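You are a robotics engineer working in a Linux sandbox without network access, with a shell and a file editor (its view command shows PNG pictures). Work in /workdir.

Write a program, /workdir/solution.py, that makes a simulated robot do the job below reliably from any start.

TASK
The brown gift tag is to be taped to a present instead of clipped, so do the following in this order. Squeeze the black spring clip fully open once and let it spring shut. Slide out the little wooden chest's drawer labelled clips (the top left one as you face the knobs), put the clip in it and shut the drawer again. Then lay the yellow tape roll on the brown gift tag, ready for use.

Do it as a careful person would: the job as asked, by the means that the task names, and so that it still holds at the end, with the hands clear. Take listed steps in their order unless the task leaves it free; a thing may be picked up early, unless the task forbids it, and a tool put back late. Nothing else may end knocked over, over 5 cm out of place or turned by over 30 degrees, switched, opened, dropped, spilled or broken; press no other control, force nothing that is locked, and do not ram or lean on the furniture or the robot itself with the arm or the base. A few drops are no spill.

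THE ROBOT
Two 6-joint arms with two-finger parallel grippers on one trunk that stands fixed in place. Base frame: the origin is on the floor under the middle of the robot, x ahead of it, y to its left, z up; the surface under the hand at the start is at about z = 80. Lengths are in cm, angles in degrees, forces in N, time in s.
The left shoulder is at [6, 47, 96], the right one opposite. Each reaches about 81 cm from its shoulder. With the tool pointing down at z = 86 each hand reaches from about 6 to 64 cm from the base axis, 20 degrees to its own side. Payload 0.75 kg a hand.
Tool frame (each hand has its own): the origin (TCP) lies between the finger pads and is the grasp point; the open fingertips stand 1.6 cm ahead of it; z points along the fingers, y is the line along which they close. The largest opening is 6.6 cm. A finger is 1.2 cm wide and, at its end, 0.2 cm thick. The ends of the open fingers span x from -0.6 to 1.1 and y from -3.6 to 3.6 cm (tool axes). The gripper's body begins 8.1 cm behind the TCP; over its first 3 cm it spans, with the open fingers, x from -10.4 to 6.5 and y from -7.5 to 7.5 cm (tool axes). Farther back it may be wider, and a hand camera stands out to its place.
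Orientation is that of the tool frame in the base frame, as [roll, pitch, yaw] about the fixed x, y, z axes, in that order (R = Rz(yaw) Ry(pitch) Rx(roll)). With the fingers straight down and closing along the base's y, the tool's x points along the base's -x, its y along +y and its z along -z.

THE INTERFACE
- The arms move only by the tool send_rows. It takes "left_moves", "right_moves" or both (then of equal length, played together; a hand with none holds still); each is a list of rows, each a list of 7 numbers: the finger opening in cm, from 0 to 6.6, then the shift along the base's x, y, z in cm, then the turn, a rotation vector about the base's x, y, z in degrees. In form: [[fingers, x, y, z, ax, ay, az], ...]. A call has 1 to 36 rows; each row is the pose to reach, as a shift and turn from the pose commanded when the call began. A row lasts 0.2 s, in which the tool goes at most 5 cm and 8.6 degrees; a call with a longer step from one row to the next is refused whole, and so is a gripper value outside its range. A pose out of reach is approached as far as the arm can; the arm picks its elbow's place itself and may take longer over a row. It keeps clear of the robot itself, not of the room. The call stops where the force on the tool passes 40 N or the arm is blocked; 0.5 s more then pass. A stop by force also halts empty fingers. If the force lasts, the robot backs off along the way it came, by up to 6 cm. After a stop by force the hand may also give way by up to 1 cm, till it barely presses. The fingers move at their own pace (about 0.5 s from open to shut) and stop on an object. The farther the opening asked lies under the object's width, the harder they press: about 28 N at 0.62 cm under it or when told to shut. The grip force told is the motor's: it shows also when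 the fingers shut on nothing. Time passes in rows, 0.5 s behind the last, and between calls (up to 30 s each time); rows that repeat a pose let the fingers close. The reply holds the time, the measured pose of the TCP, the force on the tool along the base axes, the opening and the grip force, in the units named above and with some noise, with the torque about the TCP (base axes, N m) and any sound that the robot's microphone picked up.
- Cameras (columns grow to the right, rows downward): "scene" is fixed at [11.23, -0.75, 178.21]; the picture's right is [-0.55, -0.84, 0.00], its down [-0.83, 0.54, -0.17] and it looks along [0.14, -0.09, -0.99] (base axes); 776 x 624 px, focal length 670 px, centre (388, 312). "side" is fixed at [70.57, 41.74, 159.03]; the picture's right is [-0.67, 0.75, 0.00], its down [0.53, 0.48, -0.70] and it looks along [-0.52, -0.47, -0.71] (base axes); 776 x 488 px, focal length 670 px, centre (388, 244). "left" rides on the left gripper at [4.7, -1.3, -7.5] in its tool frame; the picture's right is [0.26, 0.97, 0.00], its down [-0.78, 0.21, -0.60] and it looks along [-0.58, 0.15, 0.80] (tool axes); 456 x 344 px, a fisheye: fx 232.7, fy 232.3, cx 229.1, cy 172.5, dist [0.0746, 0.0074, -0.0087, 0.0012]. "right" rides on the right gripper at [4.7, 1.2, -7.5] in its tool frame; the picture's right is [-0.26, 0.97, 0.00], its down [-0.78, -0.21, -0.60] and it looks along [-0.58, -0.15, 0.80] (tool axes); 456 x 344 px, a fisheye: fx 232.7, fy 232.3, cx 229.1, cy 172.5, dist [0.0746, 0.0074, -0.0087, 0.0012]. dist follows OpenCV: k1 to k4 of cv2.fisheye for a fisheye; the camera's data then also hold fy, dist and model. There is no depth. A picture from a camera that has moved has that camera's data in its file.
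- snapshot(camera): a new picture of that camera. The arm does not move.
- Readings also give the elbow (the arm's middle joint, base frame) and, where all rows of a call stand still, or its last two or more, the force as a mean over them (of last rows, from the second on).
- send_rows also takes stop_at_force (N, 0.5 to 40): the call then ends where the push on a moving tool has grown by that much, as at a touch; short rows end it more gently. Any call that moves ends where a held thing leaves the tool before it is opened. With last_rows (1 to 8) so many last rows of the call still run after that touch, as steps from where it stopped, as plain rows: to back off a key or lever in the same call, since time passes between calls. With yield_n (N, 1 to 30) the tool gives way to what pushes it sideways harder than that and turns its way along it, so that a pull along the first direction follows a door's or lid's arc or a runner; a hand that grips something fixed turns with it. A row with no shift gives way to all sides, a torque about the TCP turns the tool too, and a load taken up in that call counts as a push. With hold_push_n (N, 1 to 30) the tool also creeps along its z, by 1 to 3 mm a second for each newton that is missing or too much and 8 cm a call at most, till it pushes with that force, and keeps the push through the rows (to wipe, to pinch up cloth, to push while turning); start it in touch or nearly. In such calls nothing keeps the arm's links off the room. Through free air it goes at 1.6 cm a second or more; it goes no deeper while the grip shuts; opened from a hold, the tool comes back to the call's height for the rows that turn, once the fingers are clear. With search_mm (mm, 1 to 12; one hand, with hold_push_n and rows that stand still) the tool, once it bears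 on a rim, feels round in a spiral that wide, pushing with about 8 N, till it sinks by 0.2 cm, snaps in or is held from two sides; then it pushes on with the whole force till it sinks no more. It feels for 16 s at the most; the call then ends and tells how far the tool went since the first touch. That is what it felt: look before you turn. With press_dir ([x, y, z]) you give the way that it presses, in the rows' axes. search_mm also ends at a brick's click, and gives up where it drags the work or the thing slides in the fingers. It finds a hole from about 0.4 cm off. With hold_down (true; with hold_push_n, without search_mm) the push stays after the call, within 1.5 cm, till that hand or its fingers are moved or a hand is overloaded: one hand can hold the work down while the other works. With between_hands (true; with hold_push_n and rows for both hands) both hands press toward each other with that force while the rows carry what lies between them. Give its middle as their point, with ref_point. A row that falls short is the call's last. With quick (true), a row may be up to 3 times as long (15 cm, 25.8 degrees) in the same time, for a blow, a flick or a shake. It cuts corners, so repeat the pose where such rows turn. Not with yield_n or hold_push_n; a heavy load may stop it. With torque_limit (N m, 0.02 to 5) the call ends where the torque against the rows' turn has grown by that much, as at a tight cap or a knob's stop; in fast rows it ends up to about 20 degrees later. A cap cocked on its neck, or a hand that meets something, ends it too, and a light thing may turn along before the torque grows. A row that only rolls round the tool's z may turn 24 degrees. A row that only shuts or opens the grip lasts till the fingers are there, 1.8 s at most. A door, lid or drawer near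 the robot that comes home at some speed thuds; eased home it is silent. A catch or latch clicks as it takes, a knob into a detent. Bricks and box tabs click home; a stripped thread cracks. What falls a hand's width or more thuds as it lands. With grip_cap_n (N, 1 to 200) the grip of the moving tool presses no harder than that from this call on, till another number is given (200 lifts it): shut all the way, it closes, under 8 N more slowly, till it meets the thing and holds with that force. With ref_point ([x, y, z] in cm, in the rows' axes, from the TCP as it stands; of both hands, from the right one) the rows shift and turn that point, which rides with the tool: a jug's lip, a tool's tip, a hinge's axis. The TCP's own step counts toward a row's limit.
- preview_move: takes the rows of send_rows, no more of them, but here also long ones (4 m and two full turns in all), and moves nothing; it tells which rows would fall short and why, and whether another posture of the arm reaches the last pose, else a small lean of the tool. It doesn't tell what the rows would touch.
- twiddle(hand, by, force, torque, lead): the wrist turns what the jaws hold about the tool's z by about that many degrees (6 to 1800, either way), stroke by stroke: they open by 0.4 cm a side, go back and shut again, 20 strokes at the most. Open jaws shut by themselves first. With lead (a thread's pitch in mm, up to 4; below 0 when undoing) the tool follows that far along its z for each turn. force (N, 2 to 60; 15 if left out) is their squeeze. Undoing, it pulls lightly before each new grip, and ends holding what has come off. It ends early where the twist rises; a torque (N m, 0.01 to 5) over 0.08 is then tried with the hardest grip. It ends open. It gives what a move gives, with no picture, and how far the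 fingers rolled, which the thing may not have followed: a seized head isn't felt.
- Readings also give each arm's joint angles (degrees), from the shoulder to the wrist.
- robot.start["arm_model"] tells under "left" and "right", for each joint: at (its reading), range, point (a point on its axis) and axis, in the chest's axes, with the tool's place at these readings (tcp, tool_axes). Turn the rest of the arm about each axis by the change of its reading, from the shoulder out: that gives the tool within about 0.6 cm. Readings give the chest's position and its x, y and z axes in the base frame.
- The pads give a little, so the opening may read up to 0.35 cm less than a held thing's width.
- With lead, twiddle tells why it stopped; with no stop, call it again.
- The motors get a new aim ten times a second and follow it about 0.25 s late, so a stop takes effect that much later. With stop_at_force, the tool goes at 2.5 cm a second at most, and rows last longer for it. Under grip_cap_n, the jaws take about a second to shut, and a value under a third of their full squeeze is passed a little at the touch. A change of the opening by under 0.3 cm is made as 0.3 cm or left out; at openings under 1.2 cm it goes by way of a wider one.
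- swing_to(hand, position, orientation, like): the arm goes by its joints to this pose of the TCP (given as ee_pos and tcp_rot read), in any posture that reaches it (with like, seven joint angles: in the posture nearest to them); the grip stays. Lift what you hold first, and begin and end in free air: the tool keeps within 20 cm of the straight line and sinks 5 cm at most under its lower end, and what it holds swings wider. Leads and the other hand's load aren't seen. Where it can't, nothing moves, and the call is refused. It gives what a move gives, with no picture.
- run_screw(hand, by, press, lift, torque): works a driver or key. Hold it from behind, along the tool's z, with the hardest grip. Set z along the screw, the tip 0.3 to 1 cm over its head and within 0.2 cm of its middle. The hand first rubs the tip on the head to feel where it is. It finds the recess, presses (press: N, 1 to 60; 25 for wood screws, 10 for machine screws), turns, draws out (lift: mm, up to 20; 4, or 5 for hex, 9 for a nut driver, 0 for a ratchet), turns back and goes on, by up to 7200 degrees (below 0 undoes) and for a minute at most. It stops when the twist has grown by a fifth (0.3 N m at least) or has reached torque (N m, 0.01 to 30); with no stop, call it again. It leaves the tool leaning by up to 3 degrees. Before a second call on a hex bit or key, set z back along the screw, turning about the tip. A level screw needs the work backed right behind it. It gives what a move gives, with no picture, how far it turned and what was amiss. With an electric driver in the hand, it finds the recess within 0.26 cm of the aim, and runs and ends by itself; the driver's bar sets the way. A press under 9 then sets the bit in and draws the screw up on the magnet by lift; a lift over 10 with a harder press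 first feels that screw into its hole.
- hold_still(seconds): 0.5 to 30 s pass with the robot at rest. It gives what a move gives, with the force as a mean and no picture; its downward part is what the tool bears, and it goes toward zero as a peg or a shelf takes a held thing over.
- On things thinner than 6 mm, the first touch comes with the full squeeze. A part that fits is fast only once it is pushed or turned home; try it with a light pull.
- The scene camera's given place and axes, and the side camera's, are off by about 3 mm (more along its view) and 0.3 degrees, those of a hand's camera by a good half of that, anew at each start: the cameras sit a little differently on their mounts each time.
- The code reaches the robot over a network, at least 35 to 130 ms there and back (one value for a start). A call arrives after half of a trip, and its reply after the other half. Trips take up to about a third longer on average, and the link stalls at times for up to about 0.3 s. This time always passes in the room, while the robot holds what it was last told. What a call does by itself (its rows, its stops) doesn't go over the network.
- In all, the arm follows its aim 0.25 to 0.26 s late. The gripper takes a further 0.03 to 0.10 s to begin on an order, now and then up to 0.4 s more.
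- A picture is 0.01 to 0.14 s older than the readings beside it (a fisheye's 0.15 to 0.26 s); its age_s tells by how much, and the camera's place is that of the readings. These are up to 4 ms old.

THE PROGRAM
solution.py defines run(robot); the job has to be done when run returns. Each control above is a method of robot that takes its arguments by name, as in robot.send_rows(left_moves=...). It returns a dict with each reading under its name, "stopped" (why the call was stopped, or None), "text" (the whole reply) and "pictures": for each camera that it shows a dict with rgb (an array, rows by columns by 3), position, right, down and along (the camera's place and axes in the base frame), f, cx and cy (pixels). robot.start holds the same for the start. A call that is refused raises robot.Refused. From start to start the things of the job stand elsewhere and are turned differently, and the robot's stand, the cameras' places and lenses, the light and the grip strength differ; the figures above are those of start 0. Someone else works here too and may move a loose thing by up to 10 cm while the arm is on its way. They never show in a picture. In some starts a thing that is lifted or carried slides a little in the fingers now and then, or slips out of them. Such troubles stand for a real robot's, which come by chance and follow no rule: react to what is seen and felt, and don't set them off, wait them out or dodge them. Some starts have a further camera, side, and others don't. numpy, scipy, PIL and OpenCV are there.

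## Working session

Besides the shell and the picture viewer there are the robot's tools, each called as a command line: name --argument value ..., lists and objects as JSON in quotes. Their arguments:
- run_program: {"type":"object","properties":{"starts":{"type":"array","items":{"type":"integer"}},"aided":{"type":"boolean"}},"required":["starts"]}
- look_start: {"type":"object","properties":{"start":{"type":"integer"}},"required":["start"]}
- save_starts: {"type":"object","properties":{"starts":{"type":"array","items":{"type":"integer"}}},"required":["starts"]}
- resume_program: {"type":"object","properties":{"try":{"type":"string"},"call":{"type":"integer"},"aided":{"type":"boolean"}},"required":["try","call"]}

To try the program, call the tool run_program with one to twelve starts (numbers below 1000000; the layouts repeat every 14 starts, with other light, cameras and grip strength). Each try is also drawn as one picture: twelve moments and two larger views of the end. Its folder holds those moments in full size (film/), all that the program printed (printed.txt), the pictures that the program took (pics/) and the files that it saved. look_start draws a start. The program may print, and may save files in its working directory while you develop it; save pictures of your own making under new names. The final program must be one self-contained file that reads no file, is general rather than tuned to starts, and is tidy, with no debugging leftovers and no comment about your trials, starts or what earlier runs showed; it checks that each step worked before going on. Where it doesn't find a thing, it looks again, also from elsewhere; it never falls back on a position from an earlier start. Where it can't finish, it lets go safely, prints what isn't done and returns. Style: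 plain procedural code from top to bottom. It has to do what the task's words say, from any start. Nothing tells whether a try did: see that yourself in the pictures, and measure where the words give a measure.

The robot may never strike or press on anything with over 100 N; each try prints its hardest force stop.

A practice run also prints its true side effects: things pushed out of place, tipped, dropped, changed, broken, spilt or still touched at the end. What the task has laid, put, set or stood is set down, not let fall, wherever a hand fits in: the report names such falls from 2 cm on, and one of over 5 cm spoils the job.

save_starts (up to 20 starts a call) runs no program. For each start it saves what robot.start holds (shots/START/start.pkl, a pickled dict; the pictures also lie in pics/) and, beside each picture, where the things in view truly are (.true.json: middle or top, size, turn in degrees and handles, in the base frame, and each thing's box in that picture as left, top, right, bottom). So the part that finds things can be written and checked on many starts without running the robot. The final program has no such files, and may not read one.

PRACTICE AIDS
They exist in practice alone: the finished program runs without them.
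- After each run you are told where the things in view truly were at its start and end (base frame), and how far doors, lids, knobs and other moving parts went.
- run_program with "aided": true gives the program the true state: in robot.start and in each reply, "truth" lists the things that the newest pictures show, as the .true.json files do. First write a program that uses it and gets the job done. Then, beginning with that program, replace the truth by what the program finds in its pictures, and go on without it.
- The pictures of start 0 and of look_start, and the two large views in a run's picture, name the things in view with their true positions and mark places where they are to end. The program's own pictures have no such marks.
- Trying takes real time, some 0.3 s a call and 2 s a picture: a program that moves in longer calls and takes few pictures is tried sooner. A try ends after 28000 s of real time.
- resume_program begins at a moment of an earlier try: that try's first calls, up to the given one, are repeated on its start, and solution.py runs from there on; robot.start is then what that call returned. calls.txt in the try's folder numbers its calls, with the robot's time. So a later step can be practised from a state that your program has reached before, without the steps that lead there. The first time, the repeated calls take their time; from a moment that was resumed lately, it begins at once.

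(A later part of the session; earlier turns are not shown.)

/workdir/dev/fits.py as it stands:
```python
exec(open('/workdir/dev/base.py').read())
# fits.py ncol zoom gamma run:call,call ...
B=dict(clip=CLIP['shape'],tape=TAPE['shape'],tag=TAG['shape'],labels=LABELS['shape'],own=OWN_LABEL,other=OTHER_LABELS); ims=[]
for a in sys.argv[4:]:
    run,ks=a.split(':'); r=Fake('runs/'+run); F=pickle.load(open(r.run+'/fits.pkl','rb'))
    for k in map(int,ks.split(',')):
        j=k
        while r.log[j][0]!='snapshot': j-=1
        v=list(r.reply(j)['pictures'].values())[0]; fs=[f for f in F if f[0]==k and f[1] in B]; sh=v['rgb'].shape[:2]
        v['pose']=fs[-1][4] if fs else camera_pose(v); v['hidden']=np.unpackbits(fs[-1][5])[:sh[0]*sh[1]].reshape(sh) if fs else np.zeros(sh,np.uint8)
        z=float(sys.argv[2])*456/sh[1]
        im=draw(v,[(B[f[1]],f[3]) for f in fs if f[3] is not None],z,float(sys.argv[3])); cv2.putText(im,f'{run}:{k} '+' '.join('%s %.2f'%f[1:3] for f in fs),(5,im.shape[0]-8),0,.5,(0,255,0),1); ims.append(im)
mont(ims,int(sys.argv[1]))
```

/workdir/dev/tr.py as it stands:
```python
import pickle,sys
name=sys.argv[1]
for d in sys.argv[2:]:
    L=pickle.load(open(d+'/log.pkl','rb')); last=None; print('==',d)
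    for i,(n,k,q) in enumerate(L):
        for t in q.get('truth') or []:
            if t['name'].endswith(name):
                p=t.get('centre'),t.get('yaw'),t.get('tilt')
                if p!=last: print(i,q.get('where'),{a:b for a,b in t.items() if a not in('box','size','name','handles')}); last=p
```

run_program --starts '[63,68,69,71,72,73]' --aided true

```text
start 63: the program ran to its end; ended at 282 s after 156 calls; force stops 0; side effects: none; picture: runs/017_start63/film.png
truly, at the start (base frame, cm): spring clip jaw middle [29.1, 26.0, 81.2], turned to -0.0 degrees (shut 0.0, open 28.0); clips drawer middle [56.6, 10.8, 90.9], slid to 0.0 (shut 0.0, open 10.5); spring clip middle [29.1, 26.0, 80.6], turned -90.0 degrees; yellow paper tape roll middle [43.9, -2.6, 80.7], turned 106.0 degrees; kraft gift tag middle [29.0, 26.0, 80.0], turned -90.0 degrees; scrap dish middle [52.5, 23.5, 81.5], turned -90.0 degrees; wiping cloth middle [34.3, -27.7, 80.3], its own corners [[23.6, -18.0, 80.4], [24.4, -37.7, 80.3], [44.3, -37.0, 80.3], [43.5, -17.3, 80.4]], 100% lying open; bent tweezers middle [57.7, 38.3, 81.0], turned 7.0 degrees; blocks drawer middle [56.6, 10.8, 83.0], slid to 0.0 (shut 0.0, open 10.5); tweezers leg middle [57.3, 38.9, 80.7], turned to -0.0 degrees (shut 0.0, open 4.0); buttons drawer middle [56.6, 0.0, 90.9], slid to 0.0 (shut 0.0, open 10.5)
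truly, at the end (base frame, cm): spring clip jaw middle [57.1, 11.4, 89.2], turned to -0.0 degrees (shut 0.0, open 28.0); clips drawer middle [56.5, 10.8, 90.9], slid to 0.03 (shut 0.0, open 10.5); spring clip middle [57.0, 11.4, 89.8], turned 100.0 degrees; yellow paper tape roll middle [28.7, 26.1, 80.8], turned 116.0 degrees; kraft gift tag middle [29.0, 26.0, 80.0], turned -90.0 degrees; wiping cloth middle [34.3, -27.7, 80.3], its own corners [[23.6, -18.0, 80.4], [24.4, -37.7, 80.3], [44.3, -37.0, 80.3], [43.5, -17.3, 80.4]], 100% lying open; bent tweezers middle [57.7, 38.3, 81.0], turned 7.0 degrees; big acorn mask middle [52.2, 57.5, 80.2], turned -80.0 degrees; tweezers leg middle [57.3, 38.9, 80.7], turned to -0.0 degrees (shut 0.0, open 4.0); scrap dish middle [52.5, 23.5, 81.5], turned -90.0 degrees; slim acorn mask middle [54.7, 56.8, 80.2], turned -80.0 degrees; round acorn mask middle [55.9, 55.1, 80.2], turned -80.0 degrees; beech leaf mask middle [58.4, 53.2, 80.2], turned -80.0 degrees; leaf card middle [58.0, 56.1, 80.2], turned -80.0 degrees; birch leaf mask middle [59.0, 57.2, 80.2], turned -80.0 degrees; woodgrain stamp middle [62.0, 33.2, 80.4], turned -87.0 degrees
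truly, parts that move: spring clip jaw turns from 0 (shut) to 28 (open) degrees: -0 at the start, -0 to 28 on the way, -0 at the end; clips drawer slides from 0 (shut) to 105 (open) mm: 0 at the start, 0 to 99.4 on the way, 0.3 at the end; blocks drawer slides from 0 (shut) to 105 (open) mm: 0 at the start, 0 to 0.1 on the way, 0.1 at the end; tweezers leg turns from 0 (shut) to 4 (open) degrees: -0 at the start, -0 to -0 on the way, -0 at the end; buttons drawer slides from 0 (shut) to 105 (open) mm: 0 at the start, 0 to 0 on the way, 0 at the end; thread drawer slides from 0 (shut) to 105 (open) mm: 0 at the start, 0 to 0 on the way, 0 at the end; magnets drawer slides from 0 (shut) to 105 (open) mm: 0 at the start, 0 to 0 on the way, 0 at the end; masks drawer slides from 0 (shut) to 105 (open) mm: 0 at the start, 0 to 0 on the way, 0 at the end
FAULT ('roll', 60, 7)
While squeezing the clip: INJECTED drop.
While putting the clip into the drawer: the clip is not where it was.
The job is done.
cpu 28 s, 157 calls

start 68: the program ran to its end; ended at 418 s after 222 calls; force stops 0; side effects: none; picture: runs/017_start68/film.png
truly, at the start (base frame, cm): spring clip jaw middle [34.1, 21.0, 81.2], turned to -0.0 degrees (shut 0.0, open 28.0); clips drawer middle [61.6, 5.8, 90.9], slid to 0.0 (shut 0.0, open 10.5); spring clip middle [34.1, 21.0, 80.6], turned -90.0 degrees; yellow paper tape roll middle [38.9, -12.7, 80.7], turned 113.0 degrees; kraft gift tag middle [34.0, 21.0, 80.0], turned -90.0 degrees; wiping cloth middle [39.3, -32.7, 80.3], its own corners [[28.6, -23.0, 80.4], [29.4, -42.7, 80.3], [49.3, -42.0, 80.3], [48.5, -22.3, 80.4]], 100% lying open; scrap dish middle [57.5, 18.5, 81.5], turned -90.0 degrees
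truly, at the end (base frame, cm): spring clip jaw middle [61.4, 4.5, 90.2], turned to -0.0 degrees (shut 0.0, open 28.0); clips drawer middle [61.5, 5.7, 90.9], slid to -0.0 (shut 0.0, open 10.5); spring clip middle [61.4, 4.5, 89.6], turned -107.0 degrees; yellow paper tape roll middle [33.9, 21.2, 80.8], turned 133.0 degrees; kraft gift tag middle [34.0, 21.4, 80.0], turned -90.0 degrees; wiping cloth middle [39.3, -32.7, 80.3], its own corners [[28.6, -23.0, 80.4], [29.4, -42.7, 80.3], [49.3, -42.0, 80.3], [48.5, -22.3, 80.4]], 100% lying open; big acorn mask middle [57.2, 52.5, 80.2], turned -80.0 degrees; round acorn mask middle [60.9, 50.1, 80.2], turned -80.0 degrees; bent tweezers middle [62.7, 33.3, 81.0], turned 7.0 degrees; tweezers leg middle [62.3, 33.9, 80.7], turned to -0.0 degrees (shut 0.0, open 4.0)
truly, parts that move: spring clip jaw turns from 0 (shut) to 28 (open) degrees: -0 at the start, -0 to 28 on the way, -0 at the end; clips drawer slides from 0 (shut) to 105 (open) mm: 0 at the start, 0 to 103.5 on the way, -0 at the end; tweezers leg turns from 0 (shut) to 4 (open) degrees: -0 at the start, -0 to -0 on the way, -0 at the end; buttons drawer slides from 0 (shut) to 105 (open) mm: 0 at the start, 0 to 0 on the way, 0 at the end; thread drawer slides from 0 (shut) to 105 (open) mm: 0 at the start, 0 to 0 on the way, 0 at the end; magnets drawer slides from 0 (shut) to 105 (open) mm: 0 at the start, 0 to 0 on the way, 0 at the end; blocks drawer slides from 0 (shut) to 105 (open) mm: 0 at the start, 0 to 0 on the way, 0 at the end; masks drawer slides from 0 (shut) to 105 (open) mm: 0 at the start, 0 to 0 on the way, 0 at the end
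FAULT ('side', -60, 4)
While squeezing the clip: the clip slipped out of the left hand.
While squeezing the clip: INJECTED side.
The job is done.
cpu 32 s, 223 calls

start 69: the program ran to its end; ended at 390 s after 208 calls; force stops 0; side effects: none; picture: runs/017_start69/film.png
truly, at the start (base frame, cm): spring clip jaw middle [34.1, 21.0, 81.2], turned to -0.0 degrees (shut 0.0, open 28.0); clips drawer middle [61.6, 5.8, 90.9], slid to 0.0 (shut 0.0, open 10.5); spring clip middle [34.1, 21.0, 80.6], turned -90.0 degrees; yellow paper tape roll middle [50.0, -5.9, 80.7], turned 120.0 degrees; kraft gift tag middle [34.0, 21.0, 80.0], turned -90.0 degrees; buttons drawer middle [61.6, -5.0, 90.9], slid to 0.0 (shut 0.0, open 10.5); thread drawer middle [61.6, -15.8, 90.9], slid to 0.0 (shut 0.0, open 10.5); wiping cloth middle [39.3, -32.7, 80.3], its own corners [[28.6, -23.0, 80.4], [29.4, -42.7, 80.3], [49.3, -42.0, 80.3], [48.5, -22.3, 80.4]], 100% lying open; scrap dish middle [57.5, 18.5, 81.5], turned -90.0 degrees
truly, at the end (base frame, cm): spring clip jaw middle [62.2, 5.6, 90.2], turned to -0.0 degrees (shut 0.0, open 28.0); clips drawer middle [61.5, 5.7, 90.9], slid to -0.0 (shut 0.0, open 10.5); spring clip middle [62.2, 5.6, 89.6], turned -89.0 degrees; yellow paper tape roll middle [33.7, 21.0, 80.8], turned 141.0 degrees; kraft gift tag middle [34.0, 21.0, 80.0], turned -90.0 degrees; wiping cloth middle [39.3, -32.7, 80.3], its own corners [[28.6, -23.0, 80.4], [29.4, -42.7, 80.3], [49.3, -42.0, 80.3], [48.5, -22.3, 80.4]], 100% lying open; big acorn mask middle [57.2, 52.5, 80.2], turned -80.0 degrees; slim acorn mask middle [59.7, 51.8, 80.2], turned -80.0 degrees; round acorn mask middle [60.9, 50.1, 80.2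], turned -80.0 degrees; bent tweezers middle [62.7, 33.3, 81.0], turned 7.0 degrees
truly, parts that move: spring clip jaw turns from 0 (shut) to 28 (open) degrees: -0 at the start, -0 to 28 on the way, -0 at the end; clips drawer slides from 0 (shut) to 105 (open) mm: 0 at the start, 0 to 101.7 on the way, -0 at the end; buttons drawer slides from 0 (shut) to 105 (open) mm: 0 at the start, 0 to 0 on the way, 0 at the end; thread drawer slides from 0 (shut) to 105 (open) mm: 0 at the start, 0 to 0 on the way, 0 at the end; tweezers leg turns from 0 (shut) to 4 (open) degrees: -0 at the start, -0 to -0 on the way, -0 at the end; magnets drawer slides from 0 (shut) to 105 (open) mm: 0 at the start, 0 to 0 on the way, 0 at the end; masks drawer slides from 0 (shut) to 105 (open) mm: 0 at the start, 0 to 0 on the way, 0 at the end; blocks drawer slides from 0 (shut) to 105 (open) mm: 0 at the start, 0 to 0 on the way, 0 at the end
FAULT ('side', -90, 6)
While squeezing the clip: INJECTED side.
The job is done.
cpu 30 s, 209 calls

start 71: the program ran to its end; ended at 215 s after 108 calls; force stops 0; side effects: none; picture: runs/017_start71/film.png
truly, at the start (base frame, cm): spring clip jaw middle [29.1, 21.0, 81.2], turned to -0.0 degrees (shut 0.0, open 28.0); clips drawer middle [56.6, 5.8, 90.9], slid to 0.0 (shut 0.0, open 10.5); spring clip middle [29.1, 21.0, 80.6], turned -90.0 degrees; yellow paper tape roll middle [28.4, 1.0, 80.7], turned -114.0 degrees; kraft gift tag middle [29.0, 21.0, 80.0], turned -90.0 degrees; wiping cloth middle [34.3, -32.7, 80.3], its own corners [[23.6, -23.0, 80.4], [24.4, -42.7, 80.3], [44.3, -42.0, 80.3], [43.5, -22.3, 80.4]], 100% lying open; scrap dish middle [52.5, 18.5, 81.5], turned -90.0 degrees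; bent tweezers middle [57.7, 33.3, 81.0], turned 7.0 degrees; tweezers leg middle [57.3, 33.9, 80.7], turned to -0.0 degrees (shut 0.0, open 4.0)
truly, at the end (base frame, cm): spring clip jaw middle [31.4, 4.0, 81.6], turned to -0.0 degrees (shut 0.0, open 28.0); clips drawer middle [56.6, 5.8, 90.9], slid to 0.0 (shut 0.0, open 10.5); spring clip middle [30.9, 3.6, 81.6], turned -128.0 degrees; yellow paper tape roll middle [28.4, 1.0, 80.7], turned -114.0 degrees; kraft gift tag middle [29.0, 21.0, 80.0], turned -90.0 degrees; wiping cloth middle [34.3, -32.7, 80.3], its own corners [[23.6, -23.0, 80.4], [24.4, -42.7, 80.3], [44.3, -42.0, 80.3], [43.5, -22.3, 80.4]], 100% lying open; big acorn mask middle [52.2, 52.5, 80.2], turned -80.0 degrees; slim acorn mask middle [54.7, 51.8, 80.2], turned -80.0 degrees; round acorn mask middle [55.9, 50.1, 80.2], turned -80.0 degrees; bent tweezers middle [57.7, 33.3, 81.0], turned 7.0 degrees; tweezers leg middle [57.3, 33.9, 80.7], turned to -0.0 degrees (shut 0.0, open 4.0); beech leaf mask middle [58.4, 48.2, 80.2], turned -80.0 degrees; leaf card middle [58.0, 51.1, 80.2], turned -80.0 degrees; thread drawer middle [56.6, -15.8, 90.9], slid to 0.0 (shut 0.0, open 10.5); birch leaf mask middle [59.0, 52.2, 80.2], turned -80.0 degrees; scrap dish middle [52.5, 18.5, 81.5], turned -90.0 degrees
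truly, parts that move: spring clip jaw turns from 0 (shut) to 28 (open) degrees: -0 at the start, -0 to -0 on the way, -0 at the end; clips drawer slides from 0 (shut) to 105 (open) mm: 0 at the start, 0 to 0 on the way, 0 at the end; tweezers leg turns from 0 (shut) to 4 (open) degrees: -0 at the start, -0 to -0 on the way, -0 at the end; buttons drawer slides from 0 (shut) to 105 (open) mm: 0 at the start, 0 to 0 on the way, 0 at the end; thread drawer slides from 0 (shut) to 105 (open) mm: 0 at the start, 0 to 0 on the way, 0 at the end; magnets drawer slides from 0 (shut) to 105 (open) mm: 0 at the start, 0 to 0 on the way, 0 at the end; masks drawer slides from 0 (shut) to 105 (open) mm: 0 at the start, 0 to 0 on the way, 0 at the end; blocks drawer slides from 0 (shut) to 105 (open) mm: 0 at the start, 0 to 0 on the way, 0 at the end
FAULT ('side', -35, 3)
While squeezing the clip: INJECTED side.
While squeezing the clip: the left hand cannot get at the clip.
While squeezing the clip: the left hand cannot get at the clip.
While squeezing the clip: the left hand cannot get at the clip.
While squeezing the clip: the left hand cannot get at the clip.
While squeezing the clip: the left hand cannot get at the clip.
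Not done: squeezing the clip, opening the drawer, putting the clip into the drawer, shutting the drawer, laying the tape on the tag.
cpu 31 s, 109 calls

start 72: the program ran to its end; ended at 309 s after 164 calls; force stops 0; side effects: none; picture: runs/017_start72/film.png
truly, at the start (base frame, cm): spring clip jaw middle [34.1, 21.0, 81.2], turned to -0.0 degrees (shut 0.0, open 28.0); clips drawer middle [61.6, 5.8, 90.9], slid to 0.0 (shut 0.0, open 10.5); spring clip middle [34.1, 21.0, 80.6], turned -90.0 degrees; yellow paper tape roll middle [30.8, -15.2, 80.7], turned 39.0 degrees; kraft gift tag middle [34.0, 21.0, 80.0], turned -90.0 degrees; wiping cloth middle [39.3, -32.7, 80.3], its own corners [[28.6, -23.0, 80.4], [29.4, -42.7, 80.3], [49.3, -42.0, 80.3], [48.5, -22.3, 80.4]], 100% lying open
truly, at the end (base frame, cm): spring clip jaw middle [61.6, 4.9, 89.2], turned to -0.0 degrees (shut 0.0, open 28.0); clips drawer middle [61.6, 5.8, 90.9], slid to 0.0 (shut 0.0, open 10.5); spring clip middle [61.8, 4.9, 89.8], turned -90.0 degrees; yellow paper tape roll middle [33.7, 21.1, 80.8], turned 59.0 degrees; kraft gift tag middle [34.0, 21.0, 80.0], turned -90.0 degrees; wiping cloth middle [39.3, -32.7, 80.3], its own corners [[28.6, -23.0, 80.4], [29.4, -42.7, 80.3], [49.3, -42.0, 80.3], [48.5, -22.3, 80.4]], 100% lying open; big acorn mask middle [57.2, 52.5, 80.2], turned -80.0 degrees; round acorn mask middle [60.9, 50.1, 80.2], turned -80.0 degrees; bent tweezers middle [62.7, 33.3, 81.0], turned 7.0 degrees
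truly, parts that move: spring clip jaw turns from 0 (shut) to 28 (open) degrees: -0 at the start, -0 to 28 on the way, -0 at the end; clips drawer slides from 0 (shut) to 105 (open) mm: 0 at the start, 0 to 103.2 on the way, 0 at the end; tweezers leg turns from 0 (shut) to 4 (open) degrees: -0 at the start, -0 to -0 on the way, -0 at the end; buttons drawer slides from 0 (shut) to 105 (open) mm: 0 at the start, 0 to 0 on the way, 0 at the end; thread drawer slides from 0 (shut) to 105 (open) mm: 0 at the start, 0 to 0 on the way, 0 at the end; magnets drawer slides from 0 (shut) to 105 (open) mm: 0 at the start, 0 to 0 on the way, 0 at the end; blocks drawer slides from 0 (shut) to 105 (open) mm: 0 at the start, 0 to 0 on the way, 0 at the end; masks drawer slides from 0 (shut) to 105 (open) mm: 0 at the start, 0 to 0 on the way, 0 at the end
FAULT ('roll', 50, 7)
While squeezing the clip: INJECTED drop.
The job is done.
cpu 24 s, 165 calls

start 73: the program ran to its end; ended at 303 s after 167 calls; force stops 0; side effects: none; picture: runs/017_start73/film.png
truly, at the start (base frame, cm): spring clip jaw middle [29.1, 21.0, 81.2], turned to -0.0 degrees (shut 0.0, open 28.0); clips drawer middle [56.6, 5.8, 90.9], slid to 0.0 (shut 0.0, open 10.5); spring clip middle [29.1, 21.0, 80.6], turned -90.0 degrees; yellow paper tape roll middle [43.8, -16.1, 80.7], turned 48.0 degrees; kraft gift tag middle [29.0, 21.0, 80.0], turned -90.0 degrees; buttons drawer middle [56.6, -5.0, 90.9], slid to 0.0 (shut 0.0, open 10.5); thread drawer middle [56.6, -15.8, 90.9], slid to 0.0 (shut 0.0, open 10.5); scrap dish middle [52.5, 18.5, 81.5], turned -90.0 degrees; little drawer chest middle [59.0, -5.0, 88.2], turned -90.0 degrees; wiping cloth middle [34.3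, -32.7, 80.3], its own corners [[23.6, -23.0, 80.4], [24.4, -42.8, 80.3], [44.3, -42.0, 80.3], [43.5, -22.3, 80.4]], 100% lying open; magnets drawer middle [56.6, -5.0, 83.0], slid to 0.0 (shut 0.0, open 10.5); masks drawer middle [56.6, -15.8, 83.0], slid to 0.0 (shut 0.0, open 10.5)
truly, at the end (base frame, cm): spring clip jaw middle [57.4, 5.2, 89.2], turned to -0.0 degrees (shut 0.0, open 28.0); clips drawer middle [56.6, 5.7, 90.9], slid to -0.0 (shut 0.0, open 10.5); spring clip middle [57.3, 5.2, 89.8], turned 104.0 degrees; yellow paper tape roll middle [28.9, 21.1, 80.8], turned 48.0 degrees; kraft gift tag middle [29.0, 21.0, 80.0], turned -90.0 degrees; wiping cloth middle [34.3, -32.7, 80.3], its own corners [[23.6, -23.0, 80.4], [24.4, -42.8, 80.3], [44.3, -42.0, 80.3], [43.5, -22.3, 80.4]], 100% lying open; big acorn mask middle [52.2, 52.5, 80.2], turned -80.0 degrees; slim acorn mask middle [54.7, 51.8, 80.2], turned -80.0 degrees; round acorn mask middle [55.9, 50.1, 80.2], turned -80.0 degrees; bent tweezers middle [57.7, 33.3, 81.0], turned 7.0 degrees; tweezers leg middle [57.3, 33.9, 80.7], turned to -0.0 degrees (shut 0.0, open 4.0); beech leaf mask middle [58.4, 48.2, 80.2], turned -80.0 degrees; leaf card middle [58.0, 51.1, 80.2], turned -80.0 degrees; thread drawer middle [56.6, -15.8, 90.9], slid to 0.0 (shut 0.0, open 10.5); birch leaf mask middle [59.0, 52.2, 80.2], turned -80.0 degrees; scrap dish middle [52.5, 18.5, 81.5], turned -90.0 degrees
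truly, parts that move: spring clip jaw turns from 0 (shut) to 28 (open) degrees: -0 at the start, -0 to 28 on the way, -0 at the end; clips drawer slides from 0 (shut) to 105 (open) mm: 0 at the start, 0 to 103.1 on the way, -0 at the end; buttons drawer slides from 0 (shut) to 105 (open) mm: 0 at the start, 0 to 0 on the way, 0 at the end; thread drawer slides from 0 (shut) to 105 (open) mm: 0 at the start, 0 to 0 on the way, 0 at the end; magnets drawer slides from 0 (shut) to 105 (open) mm: 0 at the start, 0 to 0 on the way, 0 at the end; masks drawer slides from 0 (shut) to 105 (open) mm: 0 at the start, 0 to 0 on the way, 0 at the end; tweezers leg turns from 0 (shut) to 4 (open) degrees: -0 at the start, -0 to -0 on the way, -0 at the end; blocks drawer slides from 0 (shut) to 105 (open) mm: 0 at the start, 0 to 0 on the way, 0 at the end
FAULT ('roll', 58, 6)
While squeezing the clip: INJECTED drop.
The job is done.
cpu 23 s, 168 calls
```

```bash
cd /workdir; python dev/tr.py "spring clip" runs/017_start63 runs/017_start68 | cut -c1-200; grep -B12 -A3 "not where" runs/017_start63/trace.txt | cut -c1-170
```

```text
== runs/017_start63
0 None {'centre': [29.1, 26.0, 80.6], 'yaw': -90.0, 'tilt': 0, 'foot_top_z': [80.0, 81.2]}
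30 ['squeeze_clip', 'lift', 'set_grip', 'send'] {'centre': [29.2, 26.1, 80.6], 'yaw': -91.0, 'tilt': 0, 'foot_top_z': [80.0, 81.2]}
31 ['squeeze_clip', 'lift', 'move', 'send'] {'centre': [28.6, 26.0, 84.4], 'yaw': -91.0, 'tilt': 0, 'foot_top_z': [83.9, 85.0]}
32 ['squeeze_clip', 'close_in_on_levers', 'travel', 'go', 'move', 'send'] {'centre': [31.1, 11.1, 87.3], 'yaw': -89.0, 'tilt': 60, 'foot_top_z': [85.6, 88.9]}
33 ['squeeze_clip', 'close_in_on_levers', 'set_grip', 'send'] {'centre': [33.2, 6.9, 80.7], 'yaw': 98.0, 'tilt': 165, 'foot_top_z': [79.6, 81.9]}
44 ['squeeze_clip', 'lift', 'set_grip', 'send'] {'centre': [33.2, 7.1, 80.7], 'yaw': 98.0, 'tilt': 163, 'foot_top_z': [79.5, 82.0]}
45 ['squeeze_clip', 'lift', 'move', 'send'] {'centre': [32.4, 6.9, 84.4], 'yaw': 98.0, 'tilt': 162, 'foot_top_z': [83.1, 85.6]}
46 ['squeeze_clip', 'close_in_on_levers', 'close_in_on_levers', 'travel', 'go', 'move', 'send'] {'centre': [31.0, 6.3, 87.2], 'yaw': 91.0, 'tilt': 132, 'foot_top_z': [85.3, 89.2]}
47 ['squeeze_clip', 'close_in_on_levers', 'close_in_on_levers', 'travel', 'go', 'move', 'send'] {'centre': [30.6, 7.0, 86.6], 'yaw': 91.0, 'tilt': 134, 'foot_top_z': [84.6, 88.5]}
48 ['squeeze_clip', 'close_in_on_levers', 'close_in_on_levers', 'travel', 'go', 'move', 'send'] {'centre': [30.6, 7.1, 86.6], 'yaw': 91.0, 'tilt': 134, 'foot_top_z': [84.7, 88.5]}
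54 ['squeeze_clip', 'close_in_on_levers', 'close_in_on_levers', 'travel', 'go', 'move', 'send'] {'centre': [30.6, 7.1, 86.7], 'yaw': 91.0, 'tilt': 134, 'foot_top_z': [84.7, 88.6]}
57 ['squeeze_clip', 'set_grip', 'send'] {'centre': [30.5, 7.0, 86.6], 'yaw': 91.0, 'tilt': 136, 'foot_top_z': [85.0, 88.2]}
58 ['squeeze_clip', 'set_grip', 'send'] {'centre': [30.6, 7.0, 86.6], 'yaw': 91.0, 'tilt': 134, 'foot_top_z': [84.7, 88.5]}
59 ['squeeze_clip', 'withdraw', 'go', 'move', 'send'] {'centre': [30.6, 7.0, 86.7], 'yaw': 91.0, 'tilt': 134, 'foot_top_z': [84.8, 88.5]}
62 ['squeeze_clip', 'free_hands', 'lower', 'travel', 'go', 'move', 'send'] {'centre': [33.6, 7.3, 83.8], 'yaw': 100.0, 'tilt': 163, 'foot_top_z': [82.6, 85.0]}
63 ['squeeze_clip', 'free_hands', 'lower', 'travel', 'go', 'move', 'send'] {'centre': [32.6, 7.0, 83.5], 'yaw': 97.0, 'tilt': 166, 'foot_top_z': [82.4, 84.6]}
64 ['squeeze_clip', 'free_hands', 'lower', 'go', 'move', 'send'] {'centre': [32.9, 7.0, 81.4], 'yaw': 97.0, 'tilt': 166, 'foot_top_z': [80.3, 82.5]}
65 ['squeeze_clip', 'free_hands', 'lower', 'move', 'send'] {'centre': [33.1, 7.1, 80.7], 'yaw': 97.0, 'tilt': 166, 'foot_top_z': [79.6, 81.9]}
66 ['squeeze_clip', 'free_hands', 'lower', 'set_grip', 'send'] {'centre': [33.1, 7.1, 80.7], 'yaw': 98.0, 'tilt': 165, 'foot_top_z': [79.6, 81.9]}
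102 ['stow_clip', 'lift', 'set_grip', 'send'] {'centre': [33.2, 7.2, 80.8], 'yaw': 98.0, 'tilt': 165, 'foot_top_z': [79.6, 81.9]}
103 ['stow_clip', 'lift', 'move', 'send'] {'centre': [31.2, 6.8, 83.9], 'yaw': 98.0, 'tilt': 168, 'foot_top_z': [82.9, 84.9]}
104 ['stow_clip', 'travel', 'go', 'move', 'send'] {'centre': [30.8, 6.5, 100.7], 'yaw': 97.0, 'tilt': 169, 'foot_top_z': [99.7, 101.7]}
105 ['stow_clip', 'travel', 'go', 'move', 'send'] {'centre': [46.3, 10.9, 100.6], 'yaw': 106.0, 'tilt': 166, 'foot_top_z': [99.5, 101.7]}
106 ['stow_clip', 'travel', 'go', 'move', 'send'] {'centre': [46.3, 10.7, 98.5], 'yaw': 106.0, 'tilt': 166, 'foot_top_z': [97.4, 99.6]}
107 ['stow_clip', 'lower', 'travel', 'go', 'move', 'send'] {'centre': [46.7, 10.5, 94.2], 'yaw': 106.0, 'tilt': 166, 'foot_top_z': [93.1, 95.3]}
108 ['stow_clip', 'lower', 'travel', 'go', 'move', 'send'] {'centre': [46.6, 10.8, 93.6], 'yaw': 106.0, 'tilt': 166, 'foot_top_z': [92.6, 94.7]}
109 ['stow_clip', 'lower', 'go', 'move', 'send'] {'centre': [46.9, 10.8, 92.6], 'yaw': 106.0, 'tilt': 167, 'foot_top_z': [91.5, 93.7]}
110 ['stow_clip', 'lower', 'go', 'move', 'send'] {'centre': [46.9, 10.8, 91.9], 'yaw': 106.0, 'tilt': 166, 'foot_top_z': [90.8, 93.0]}
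111 ['stow_clip', 'lower', 'move', 'send'] {'centre': [47.0, 10.9, 90.9], 'yaw': 106.0, 'tilt': 167, 'foot_top_z': [89.8, 92.0]}
112 ['stow_clip', 'lower', 'set_grip', 'send'] {'centre': [47.0, 11.4, 89.8], 'yaw': 100.0, 'tilt': 165, 'foot_top_z': [88.7, 90.9]}
125 ['shut_drawer', 'slide_drawer', 'set_grip', 'send'] {'centre': [47.1, 11.4, 89.8], 'yaw': 100.0, 'tilt': 165, 'foot_top_z': [88.7, 90.9]}
126 ['shut_drawer', 'slide_drawer', 'move', 'send'] {'centre': [51.9, 11.4, 89.8], 'yaw': 100.0, 'tilt': 165, 'foot_top_z': [88.7, 90.9]}
127 ['shut_drawer', 'slide_drawer', 'move', 'send'] {'centre': [55.7, 11.4, 89.8], 'yaw': 100.0, 'tilt': 165, 'foot_top_z': [88.7, 90.9]}
128 ['shut_drawer', 'slide_drawer', 'move', 'send'] {'centre': [57.0, 11.4, 89.8], 'yaw': 100.0, 'tilt': 165, 'foot_top_z': [88.7, 90.9]}
== runs/017_start68
0 None {'centre': [34.1, 21.0, 80.6], 'yaw': -90.0, 'tilt': 0, 'foot_top_z': [80.0, 81.2]}
30 ['squeeze_clip', 'lift', 'set_grip', 'send'] {'centre': [34.1, 21.1, 80.6], 'yaw': -90.0, 'tilt': 0, 'foot_top_z': [80.0, 81.2]}
31 ['squeeze_clip', 'lift', 'move', 'send'] {'centre': [33.3, 21.0, 84.6], 'yaw': -90.0, 'tilt': 1, 'foot_top_z': [84.1, 85.2]}
32 ['squeeze_clip', 'close_in_on_levers', 'close_in_on_levers', 'travel', 'go', 'move', 'send'] {'centre': [32.8, 11.7, 80.6], 'yaw': -142.0, 'tilt': 0, 'foot_top_z': [80.0, 81.1]}
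45 ['squeeze_clip', 'lift', 'set_grip', 'send'] {'centre': [32.8, 11.6, 80.6], 'yaw': -142.0, 'tilt': 0, 'foot_top_z': [80.0, 81.1]}
46 ['squeeze_clip', 'lift', 'move', 'send'] {'centre': [32.3, 12.3, 84.1], 'yaw': -142.0, 'tilt': 1, 'foot_top_z': [83.5, 84.7]}
47 ['squeeze_clip', 'close_in_on_levers', 'close_in_on_levers', 'travel', 'go', 'move', 'send'] {'centre': [35.2, 6.5, 86.2], 'yaw': -89.0, 'tilt': 44, 'foot_top_z': [84.7, 87.7]}
48 ['squeeze_clip', 'close_in_on_levers', 'close_in_on_levers', 'travel', 'go', 'move', 'send'] {'centre': [35.5, 6.2, 86.4], 'yaw': -89.0, 'tilt': 45, 'foot_top_z': [84.9, 87.9]}
49 ['squeeze_clip', 'close_in_on_levers', 'close_in_on_levers', 'travel', 'go', 'move', 'send'] {'centre': [35.6, 6.2, 86.4], 'yaw': -89.0, 'tilt': 45, 'foot_top_z': [84.9, 88.0]}
51 ['squeeze_clip', 'close_in_on_levers', 'close_in_on_levers', 'look', 'snapshot'] {'centre': [35.7, 6.2, 86.4], 'yaw': -89.0, 'tilt': 45, 'foot_top_z': [84.9, 88.0]}
59 ['squeeze_clip', 'close_in_on_levers', 'set_grip', 'send'] {'centre': [35.7, 6.1, 86.4], 'yaw': -89.0, 'tilt': 45, 'foot_top_z': [84.8, 88.0]}
61 ['squeeze_clip', 'close_in_on_levers', 'withdraw', 'go', 'move', 'send'] {'centre': [35.7, 6.1, 86.3], 'yaw': -90.0, 'tilt': 45, 'foot_top_z': [84.7, 88.0]}
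63 ['squeeze_clip', 'close_in_on_levers', 'park', 'travel', 'go', 'move', 'send'] {'centre': [35.7, 6.1, 86.2], 'yaw': -89.0, 'tilt': 45, 'foot_top_z': [84.6, 87.8]}
64 ['squeeze_clip', 'close_in_on_levers', 'go', 'move', 'send'] {'centre': [30.2, 3.9, 84.8], 'yaw': -65.0, 'tilt': 90, 'foot_top_z': [83.2, 86.4]}
65 ['squeeze_clip', 'close_in_on_levers', 'go', 'move', 'send'] {'centre': [30.4, 4.2, 82.4], 'yaw': -131.0, 'tilt': 89, 'foot_top_z': [80.7, 84.0]}
66 ['squeeze_clip', 'close_in_on_levers', 'set_grip', 'send'] {'centre': [31.1, 4.4, 81.8], 'yaw': 37.0, 'tilt': 113, 'foot_top_z': [79.8, 83.7]}
67 ['squeeze_clip', 'close_in_on_levers', 'withdraw', 'go', 'move', 'send'] {'centre': [30.4, 4.0, 81.6], 'yaw': -26.0, 'tilt': 90, 'foot_top_z': [80.0, 83.2]}
79 ['squeeze_clip', 'relay', 'lift', 'set_grip', 'send'] {'centre': [30.3, 3.9, 81.6], 'yaw': -160.0, 'tilt': 90, 'foot_top_z': [80.0, 83.2]}
80 ['squeeze_clip', 'relay', 'lift', 'move', 'send'] {'centre': [30.5, 3.3, 85.2], 'yaw': 68.0, 'tilt': 90, 'foot_top_z': [83.6, 86.8]}
81 ['squeeze_clip', 'relay', 'lower', 'travel', 'go', 'move', 'send'] {'centre': [36.1, 4.7, 84.1], 'yaw': -90.0, 'tilt': 57, 'foot_top_z': [82.3, 85.9]}
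82 ['squeeze_clip', 'relay', 'lower', 'go', 'move', 'send'] {'centre': [36.0, 5.7, 82.7], 'yaw': -90.0, 'tilt': 56, 'foot_top_z': [80.9, 84.4]}
83 ['squeeze_clip', 'relay', 'lower', 'go', 'move', 'send'] {'centre': [35.9, 5.8, 82.3], 'yaw': -90.0, 'tilt': 56, 'foot_top_z': [80.6, 84.1]}
84 ['squeeze_clip', 'relay', 'lower', 'move', 'send'] {'centre': [35.8, 6.3, 81.8], 'yaw': -90.0, 'tilt': 56, 'foot_top_z': [80.0, 83.5]}
85 ['squeeze_clip', 'relay', 'lower', 'set_grip', 'send'] {'centre': [35.9, 6.0, 81.4], 'yaw': -94.0, 'tilt': 39, 'foot_top_z': [80.0, 82.9]}
86 ['squeeze_clip', 'relay', 'lower', 'withdraw', 'go', 'move', 'send'] {'centre': [35.9, 5.2, 80.6], 'yaw': -86.0, 'tilt': 0, 'foot_top_z': [80.0, 81.1]}
100 ['squeeze_clip', 'lift', 'set_grip', 'send'] {'centre': [35.9, 5.4, 80.6], 'yaw': -87.0, 'tilt': 0, 'foot_top_z': [80.0, 81.1]}
101 ['squeeze_clip', 'lift', 'move', 'send'] {'centre': [35.3, 5.3, 84.2], 'yaw': -87.0, 'tilt': 0, 'foot_top_z': [83.6, 84.7]}
102 ['squeeze_clip', 'close_in_on_levers', 'close_in_on_levers', 'travel', 'go', 'move', 'send'] {'centre': [35.6, 6.4, 86.5], 'yaw': -91.0, 'tilt': 46, 'foot_top_z': [84.9, 88.1]}
104 ['squeeze_clip', 'close_in_on_levers', 'close_in_on_levers', 'travel', 'go', 'move', 'send'] {'centre': [35.6, 6.4, 86.6], 'yaw': -91.0, 'tilt': 46, 'foot_top_z': [84.9, 88.2]}
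110 ['squeeze_clip', 'close_in_on_levers', 'close_in_on_levers', 'travel', 'go', 'move', 'send'] {'centre': [35.6, 6.4, 86.7], 'yaw': -91.0, 'tilt': 46, 'foot_top_z': [85.0, 88.3]}
114 ['squeeze_clip', 'set_grip', 'send'] {'centre': [35.5, 6.2, 86.6], 'yaw': -91.0, 'tilt': 49, 'foot_top_z': [84.7, 88.4]}
115 ['squeeze_clip', 'set_grip', 'send'] {'centre': [35.5, 6.4, 86.7], 'yaw': -91.0, 'tilt': 48, 'foot_top_z': [84.9, 88.5]}
116 ['squeeze_clip', 'withdraw', 'go', 'move', 'send'] {'centre': [35.5, 6.4, 86.8], 'yaw': -91.0, 'tilt': 48, 'foot_top_z': [85.0, 88.5]}
119 ['squeeze_clip', 'free_hands', 'lower', 'travel', 'go', 'move', 'send'] {'centre': [35.4, 5.5, 83.5], 'yaw': -87.0, 'tilt': 9, 'foot_top_z': [82.5, 84.4]}
120 ['squeeze_clip', 'free_hands', 'lower', 'travel', 'go', 'move', 'send'] {'centre': [35.2, 5.4, 83.3], 'yaw': -87.0, 'tilt': 10, 'foot_top_z': [82.4, 84.3]}
121 ['squeeze_clip', 'free_hands', 'lower', 'go', 'move', 'send'] {'centre': [35.5, 5.5, 81.3], 'yaw': -86.0, 'tilt': 10, 'foot_top_z': [80.3, 82.3]}
122 ['squeeze_clip', 'free_hands', 'lower', 'move', 'send'] {'centre': [35.8, 5.5, 80.6], 'yaw': -86.0, 'tilt': 2, 'foot_top_z': [80.0, 81.3]}
123 ['squeeze_clip', 'free_hands', 'lower', 'set_grip', 'send'] {'centre': [35.9, 5.5, 80.6], 'yaw': -86.0, 'tilt': 0, 'foot_top_z': [80.0, 81.1]}
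143 ['stow_clip', 'close_in', 'travel', 'go', 'move', 'send'] {'centre': [40.6, 7.3, 80.6], 'yaw': -87.0, 'tilt': 0, 'foot_top_z': [80.0, 81.1]}
151 ['stow_clip', 'lift', 'set_grip', 'send'] {'centre': [40.7, 7.1, 80.6], 'yaw': -87.0, 'tilt': 0, 'foot_top_z': [80.0, 81.1]}
152 ['stow_clip', 'lift', 'move', 'send'] {'centre': [38.1, 7.1, 83.2], 'yaw': -87.0, 'tilt': 0, 'foot_top_z': [82.6, 83.7]}
153 ['stow_clip', 'travel', 'go', 'move', 'send'] {'centre': [38.0, 6.8, 100.3], 'yaw': -87.0, 'tilt': 1, 'foot_top_z': [99.7, 100.9]}
154 ['stow_clip', 'travel', 'go', 'move', 'send'] {'centre': [48.3, 6.7, 100.3], 'yaw': -105.0, 'tilt': 26, 'foot_top_z': [98.7, 102.0]}
155 ['stow_clip', 'travel', 'go', 'move', 'send'] {'centre': [49.5, 5.8, 97.4], 'yaw': -105.0, 'tilt': 26, 'foot_top_z': [95.7, 99.0]}
156 ['stow_clip', 'lower', 'travel', 'go', 'move', 'send'] {'centre': [50.7, 5.1, 92.4], 'yaw': -106.0, 'tilt': 26, 'foot_top_z': [90.8, 94.1]}
157 ['stow_clip', 'lower', 'go', 'move', 'send'] {'centre': [51.3, 4.8, 91.1], 'yaw': -105.0, 'tilt': 26, 'foot_top_z': [89.5, 92.7]}
158 ['stow_clip', 'lower', 'move', 'send'] {'centre': [51.6, 4.6, 90.2], 'yaw': -105.0, 'tilt': 12, 'foot_top_z': [89.1, 91.3]}
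159 ['stow_clip', 'lower', 'set_grip', 'send'] {'centre': [51.5, 4.5, 89.6], 'yaw': -107.0, 'tilt': 0, 'foot_top_z': [89.1, 90.2]}
173 ['shut_drawer', 'slide_drawer', 'set_grip', 'send'] {'centre': [51.6, 4.5, 89.6], 'yaw': -107.0, 'tilt': 0, 'foot_top_z': [89.1, 90.2]}
174 ['shut_drawer', 'slide_drawer', 'move', 'send'] {'centre': [56.7, 4.5, 89.6], 'yaw': -107.0, 'tilt': 0, 'foot_top_z': [89.1, 90.2]}
175 ['shut_drawer', 'slide_drawer', 'move', 'send'] {'centre': [60.1, 4.5, 89.6], 'yaw': -107.0, 'tilt': 0, 'foot_top_z': [89.1, 90.2]}
176 ['shut_drawer', 'slide_drawer', 'move', 'send'] {'centre': [61.4, 4.5, 89.6], 'yaw': -107.0, 'tilt': 0, 'foot_top_z': [89.1, 90.2]}
 83 grip withdraw left 6.6 200 -> 6.61 0.0 [('spring clip jaw', -0.0), ('clips drawer', 9.94)]
 84 fit open_drawer other 0.86 [49.24 10.17 91.22  0.02  0.1  -0.73]
 84 fit open_drawer own 1.00 [39.33 10.27 91.2   0.05  0.1  -0.74]
 84 drawer out 9.91 [49.24 10.14 91.19]
 85 go travel left to [27.87  5.96 90.14] calls 1 miss [ 0.05 -0.04  0.18 -0.3  -0.14 -0.44]
 86 fit stow_clip clip 0.73 [  32.56    6.5    81.26 -177.93  -10.31  -23.56]
 86 fit stow_clip clip 0.70 [  32.56    6.51   81.75  125.82    6.05 -121.82]
 86 fit stow_clip clip 0.73 [ 32.57   6.51  81.25 178.04  10.3   24.11]
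 87 go travel left to [30.76  6.28 84.88] calls 1 miss [-0.08  0.07 -0.08  0.16  0.18  0.12]
 88 fit stow_clip clip 0.70 [  35.34    6.86   80.03   -1.74   -0.39 -173.95]
 88 fit stow_clip clip 0.47 [30.49  6.32 82.03 -6.22 90.63  4.33]
 88 fit stow_clip clip 0.48 [  32.51    6.54   81.13 -177.91  -10.27  -24.41]
 88 PRINT While putting the clip into the drawer: the clip is not where it was.
 89 go travel left to [ 28.  42. 108.] calls 1 miss [ 0.3  -0.13  0.98 -1.49 -1.12 -0.7 ]
 89 go travel right to [ 28. -42. 108.] calls 0 miss [-0.19  0.14  0.56  0.44 -0.77  0.03]
 90 fit stow_clip clip 1.00 [  33.19    7.43   81.1  -177.52  -11.78  -21.92]
```

```bash
cd /workdir; python dev/fits.py 2 1.5 1 017_start63:86,88,94,96 2>&1 | tail -3; grep "fit stow_clip clip" runs/017_start63/trace.txt | cut -c1-100
```

```text
 86 fit stow_clip clip 0.73 [  32.56    6.5    81.26 -177.93  -10.31  -23.56]
 86 fit stow_clip clip 0.70 [  32.56    6.51   81.75  125.82    6.05 -121.82]
 86 fit stow_clip clip 0.73 [ 32.57   6.51  81.25 178.04  10.3   24.11]
 88 fit stow_clip clip 0.70 [  35.34    6.86   80.03   -1.74   -0.39 -173.95]
 88 fit stow_clip clip 0.47 [30.49  6.32 82.03 -6.22 90.63  4.33]
 88 fit stow_clip clip 0.48 [  32.51    6.54   81.13 -177.91  -10.27  -24.41]
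 90 fit stow_clip clip 1.00 [  33.19    7.43   81.1  -177.52  -11.78  -21.92]
 90 fit stow_clip clip 0.92 [  34.74    7.64   82.07  123.31    8.17 -122.95]
 93 fit stow_clip clip 0.77 [  33.15    6.6    82.01    8.76 -167.75    3.25]
 93 fit stow_clip clip 0.61 [  32.64    6.59   81.67  124.47    7.73 -120.13]
 95 fit stow_clip clip 0.79 [ 32.6    6.53  81.28 177.91  10.12  23.85]
 95 fit stow_clip clip 0.71 [31.44  6.44 82.7  -6.11 90.06  3.81]
 97 fit stow_clip clip 0.72 [  33.07    6.6    82.     10.08 -167.15    1.42]
 97 fit stow_clip clip 0.63 [  32.55    6.55   81.69  125.35    8.27 -121.57]
 97 fit stow_clip clip 0.71 [  32.52    6.53   81.22 -177.94  -10.56  -24.16]
 99 fit stow_clip clip 0.54 [32.59  6.5  79.86  0.38 -1.24  8.49]
 99 fit stow_clip clip 0.23 [30.6   5.24 82.11 -4.88 89.57  4.35]
 99 fit stow_clip clip 0.54 [  32.59    6.54   81.18 -177.77  -10.33  -24.71]
116 fit stow_clip clip 0.96 [  47.57   11.85   90.4    15.3  -165.57    2.18]
116 fit stow_clip clip 0.92 [  48.08   11.95   91.09  121.87   10.79 -121.58]
```

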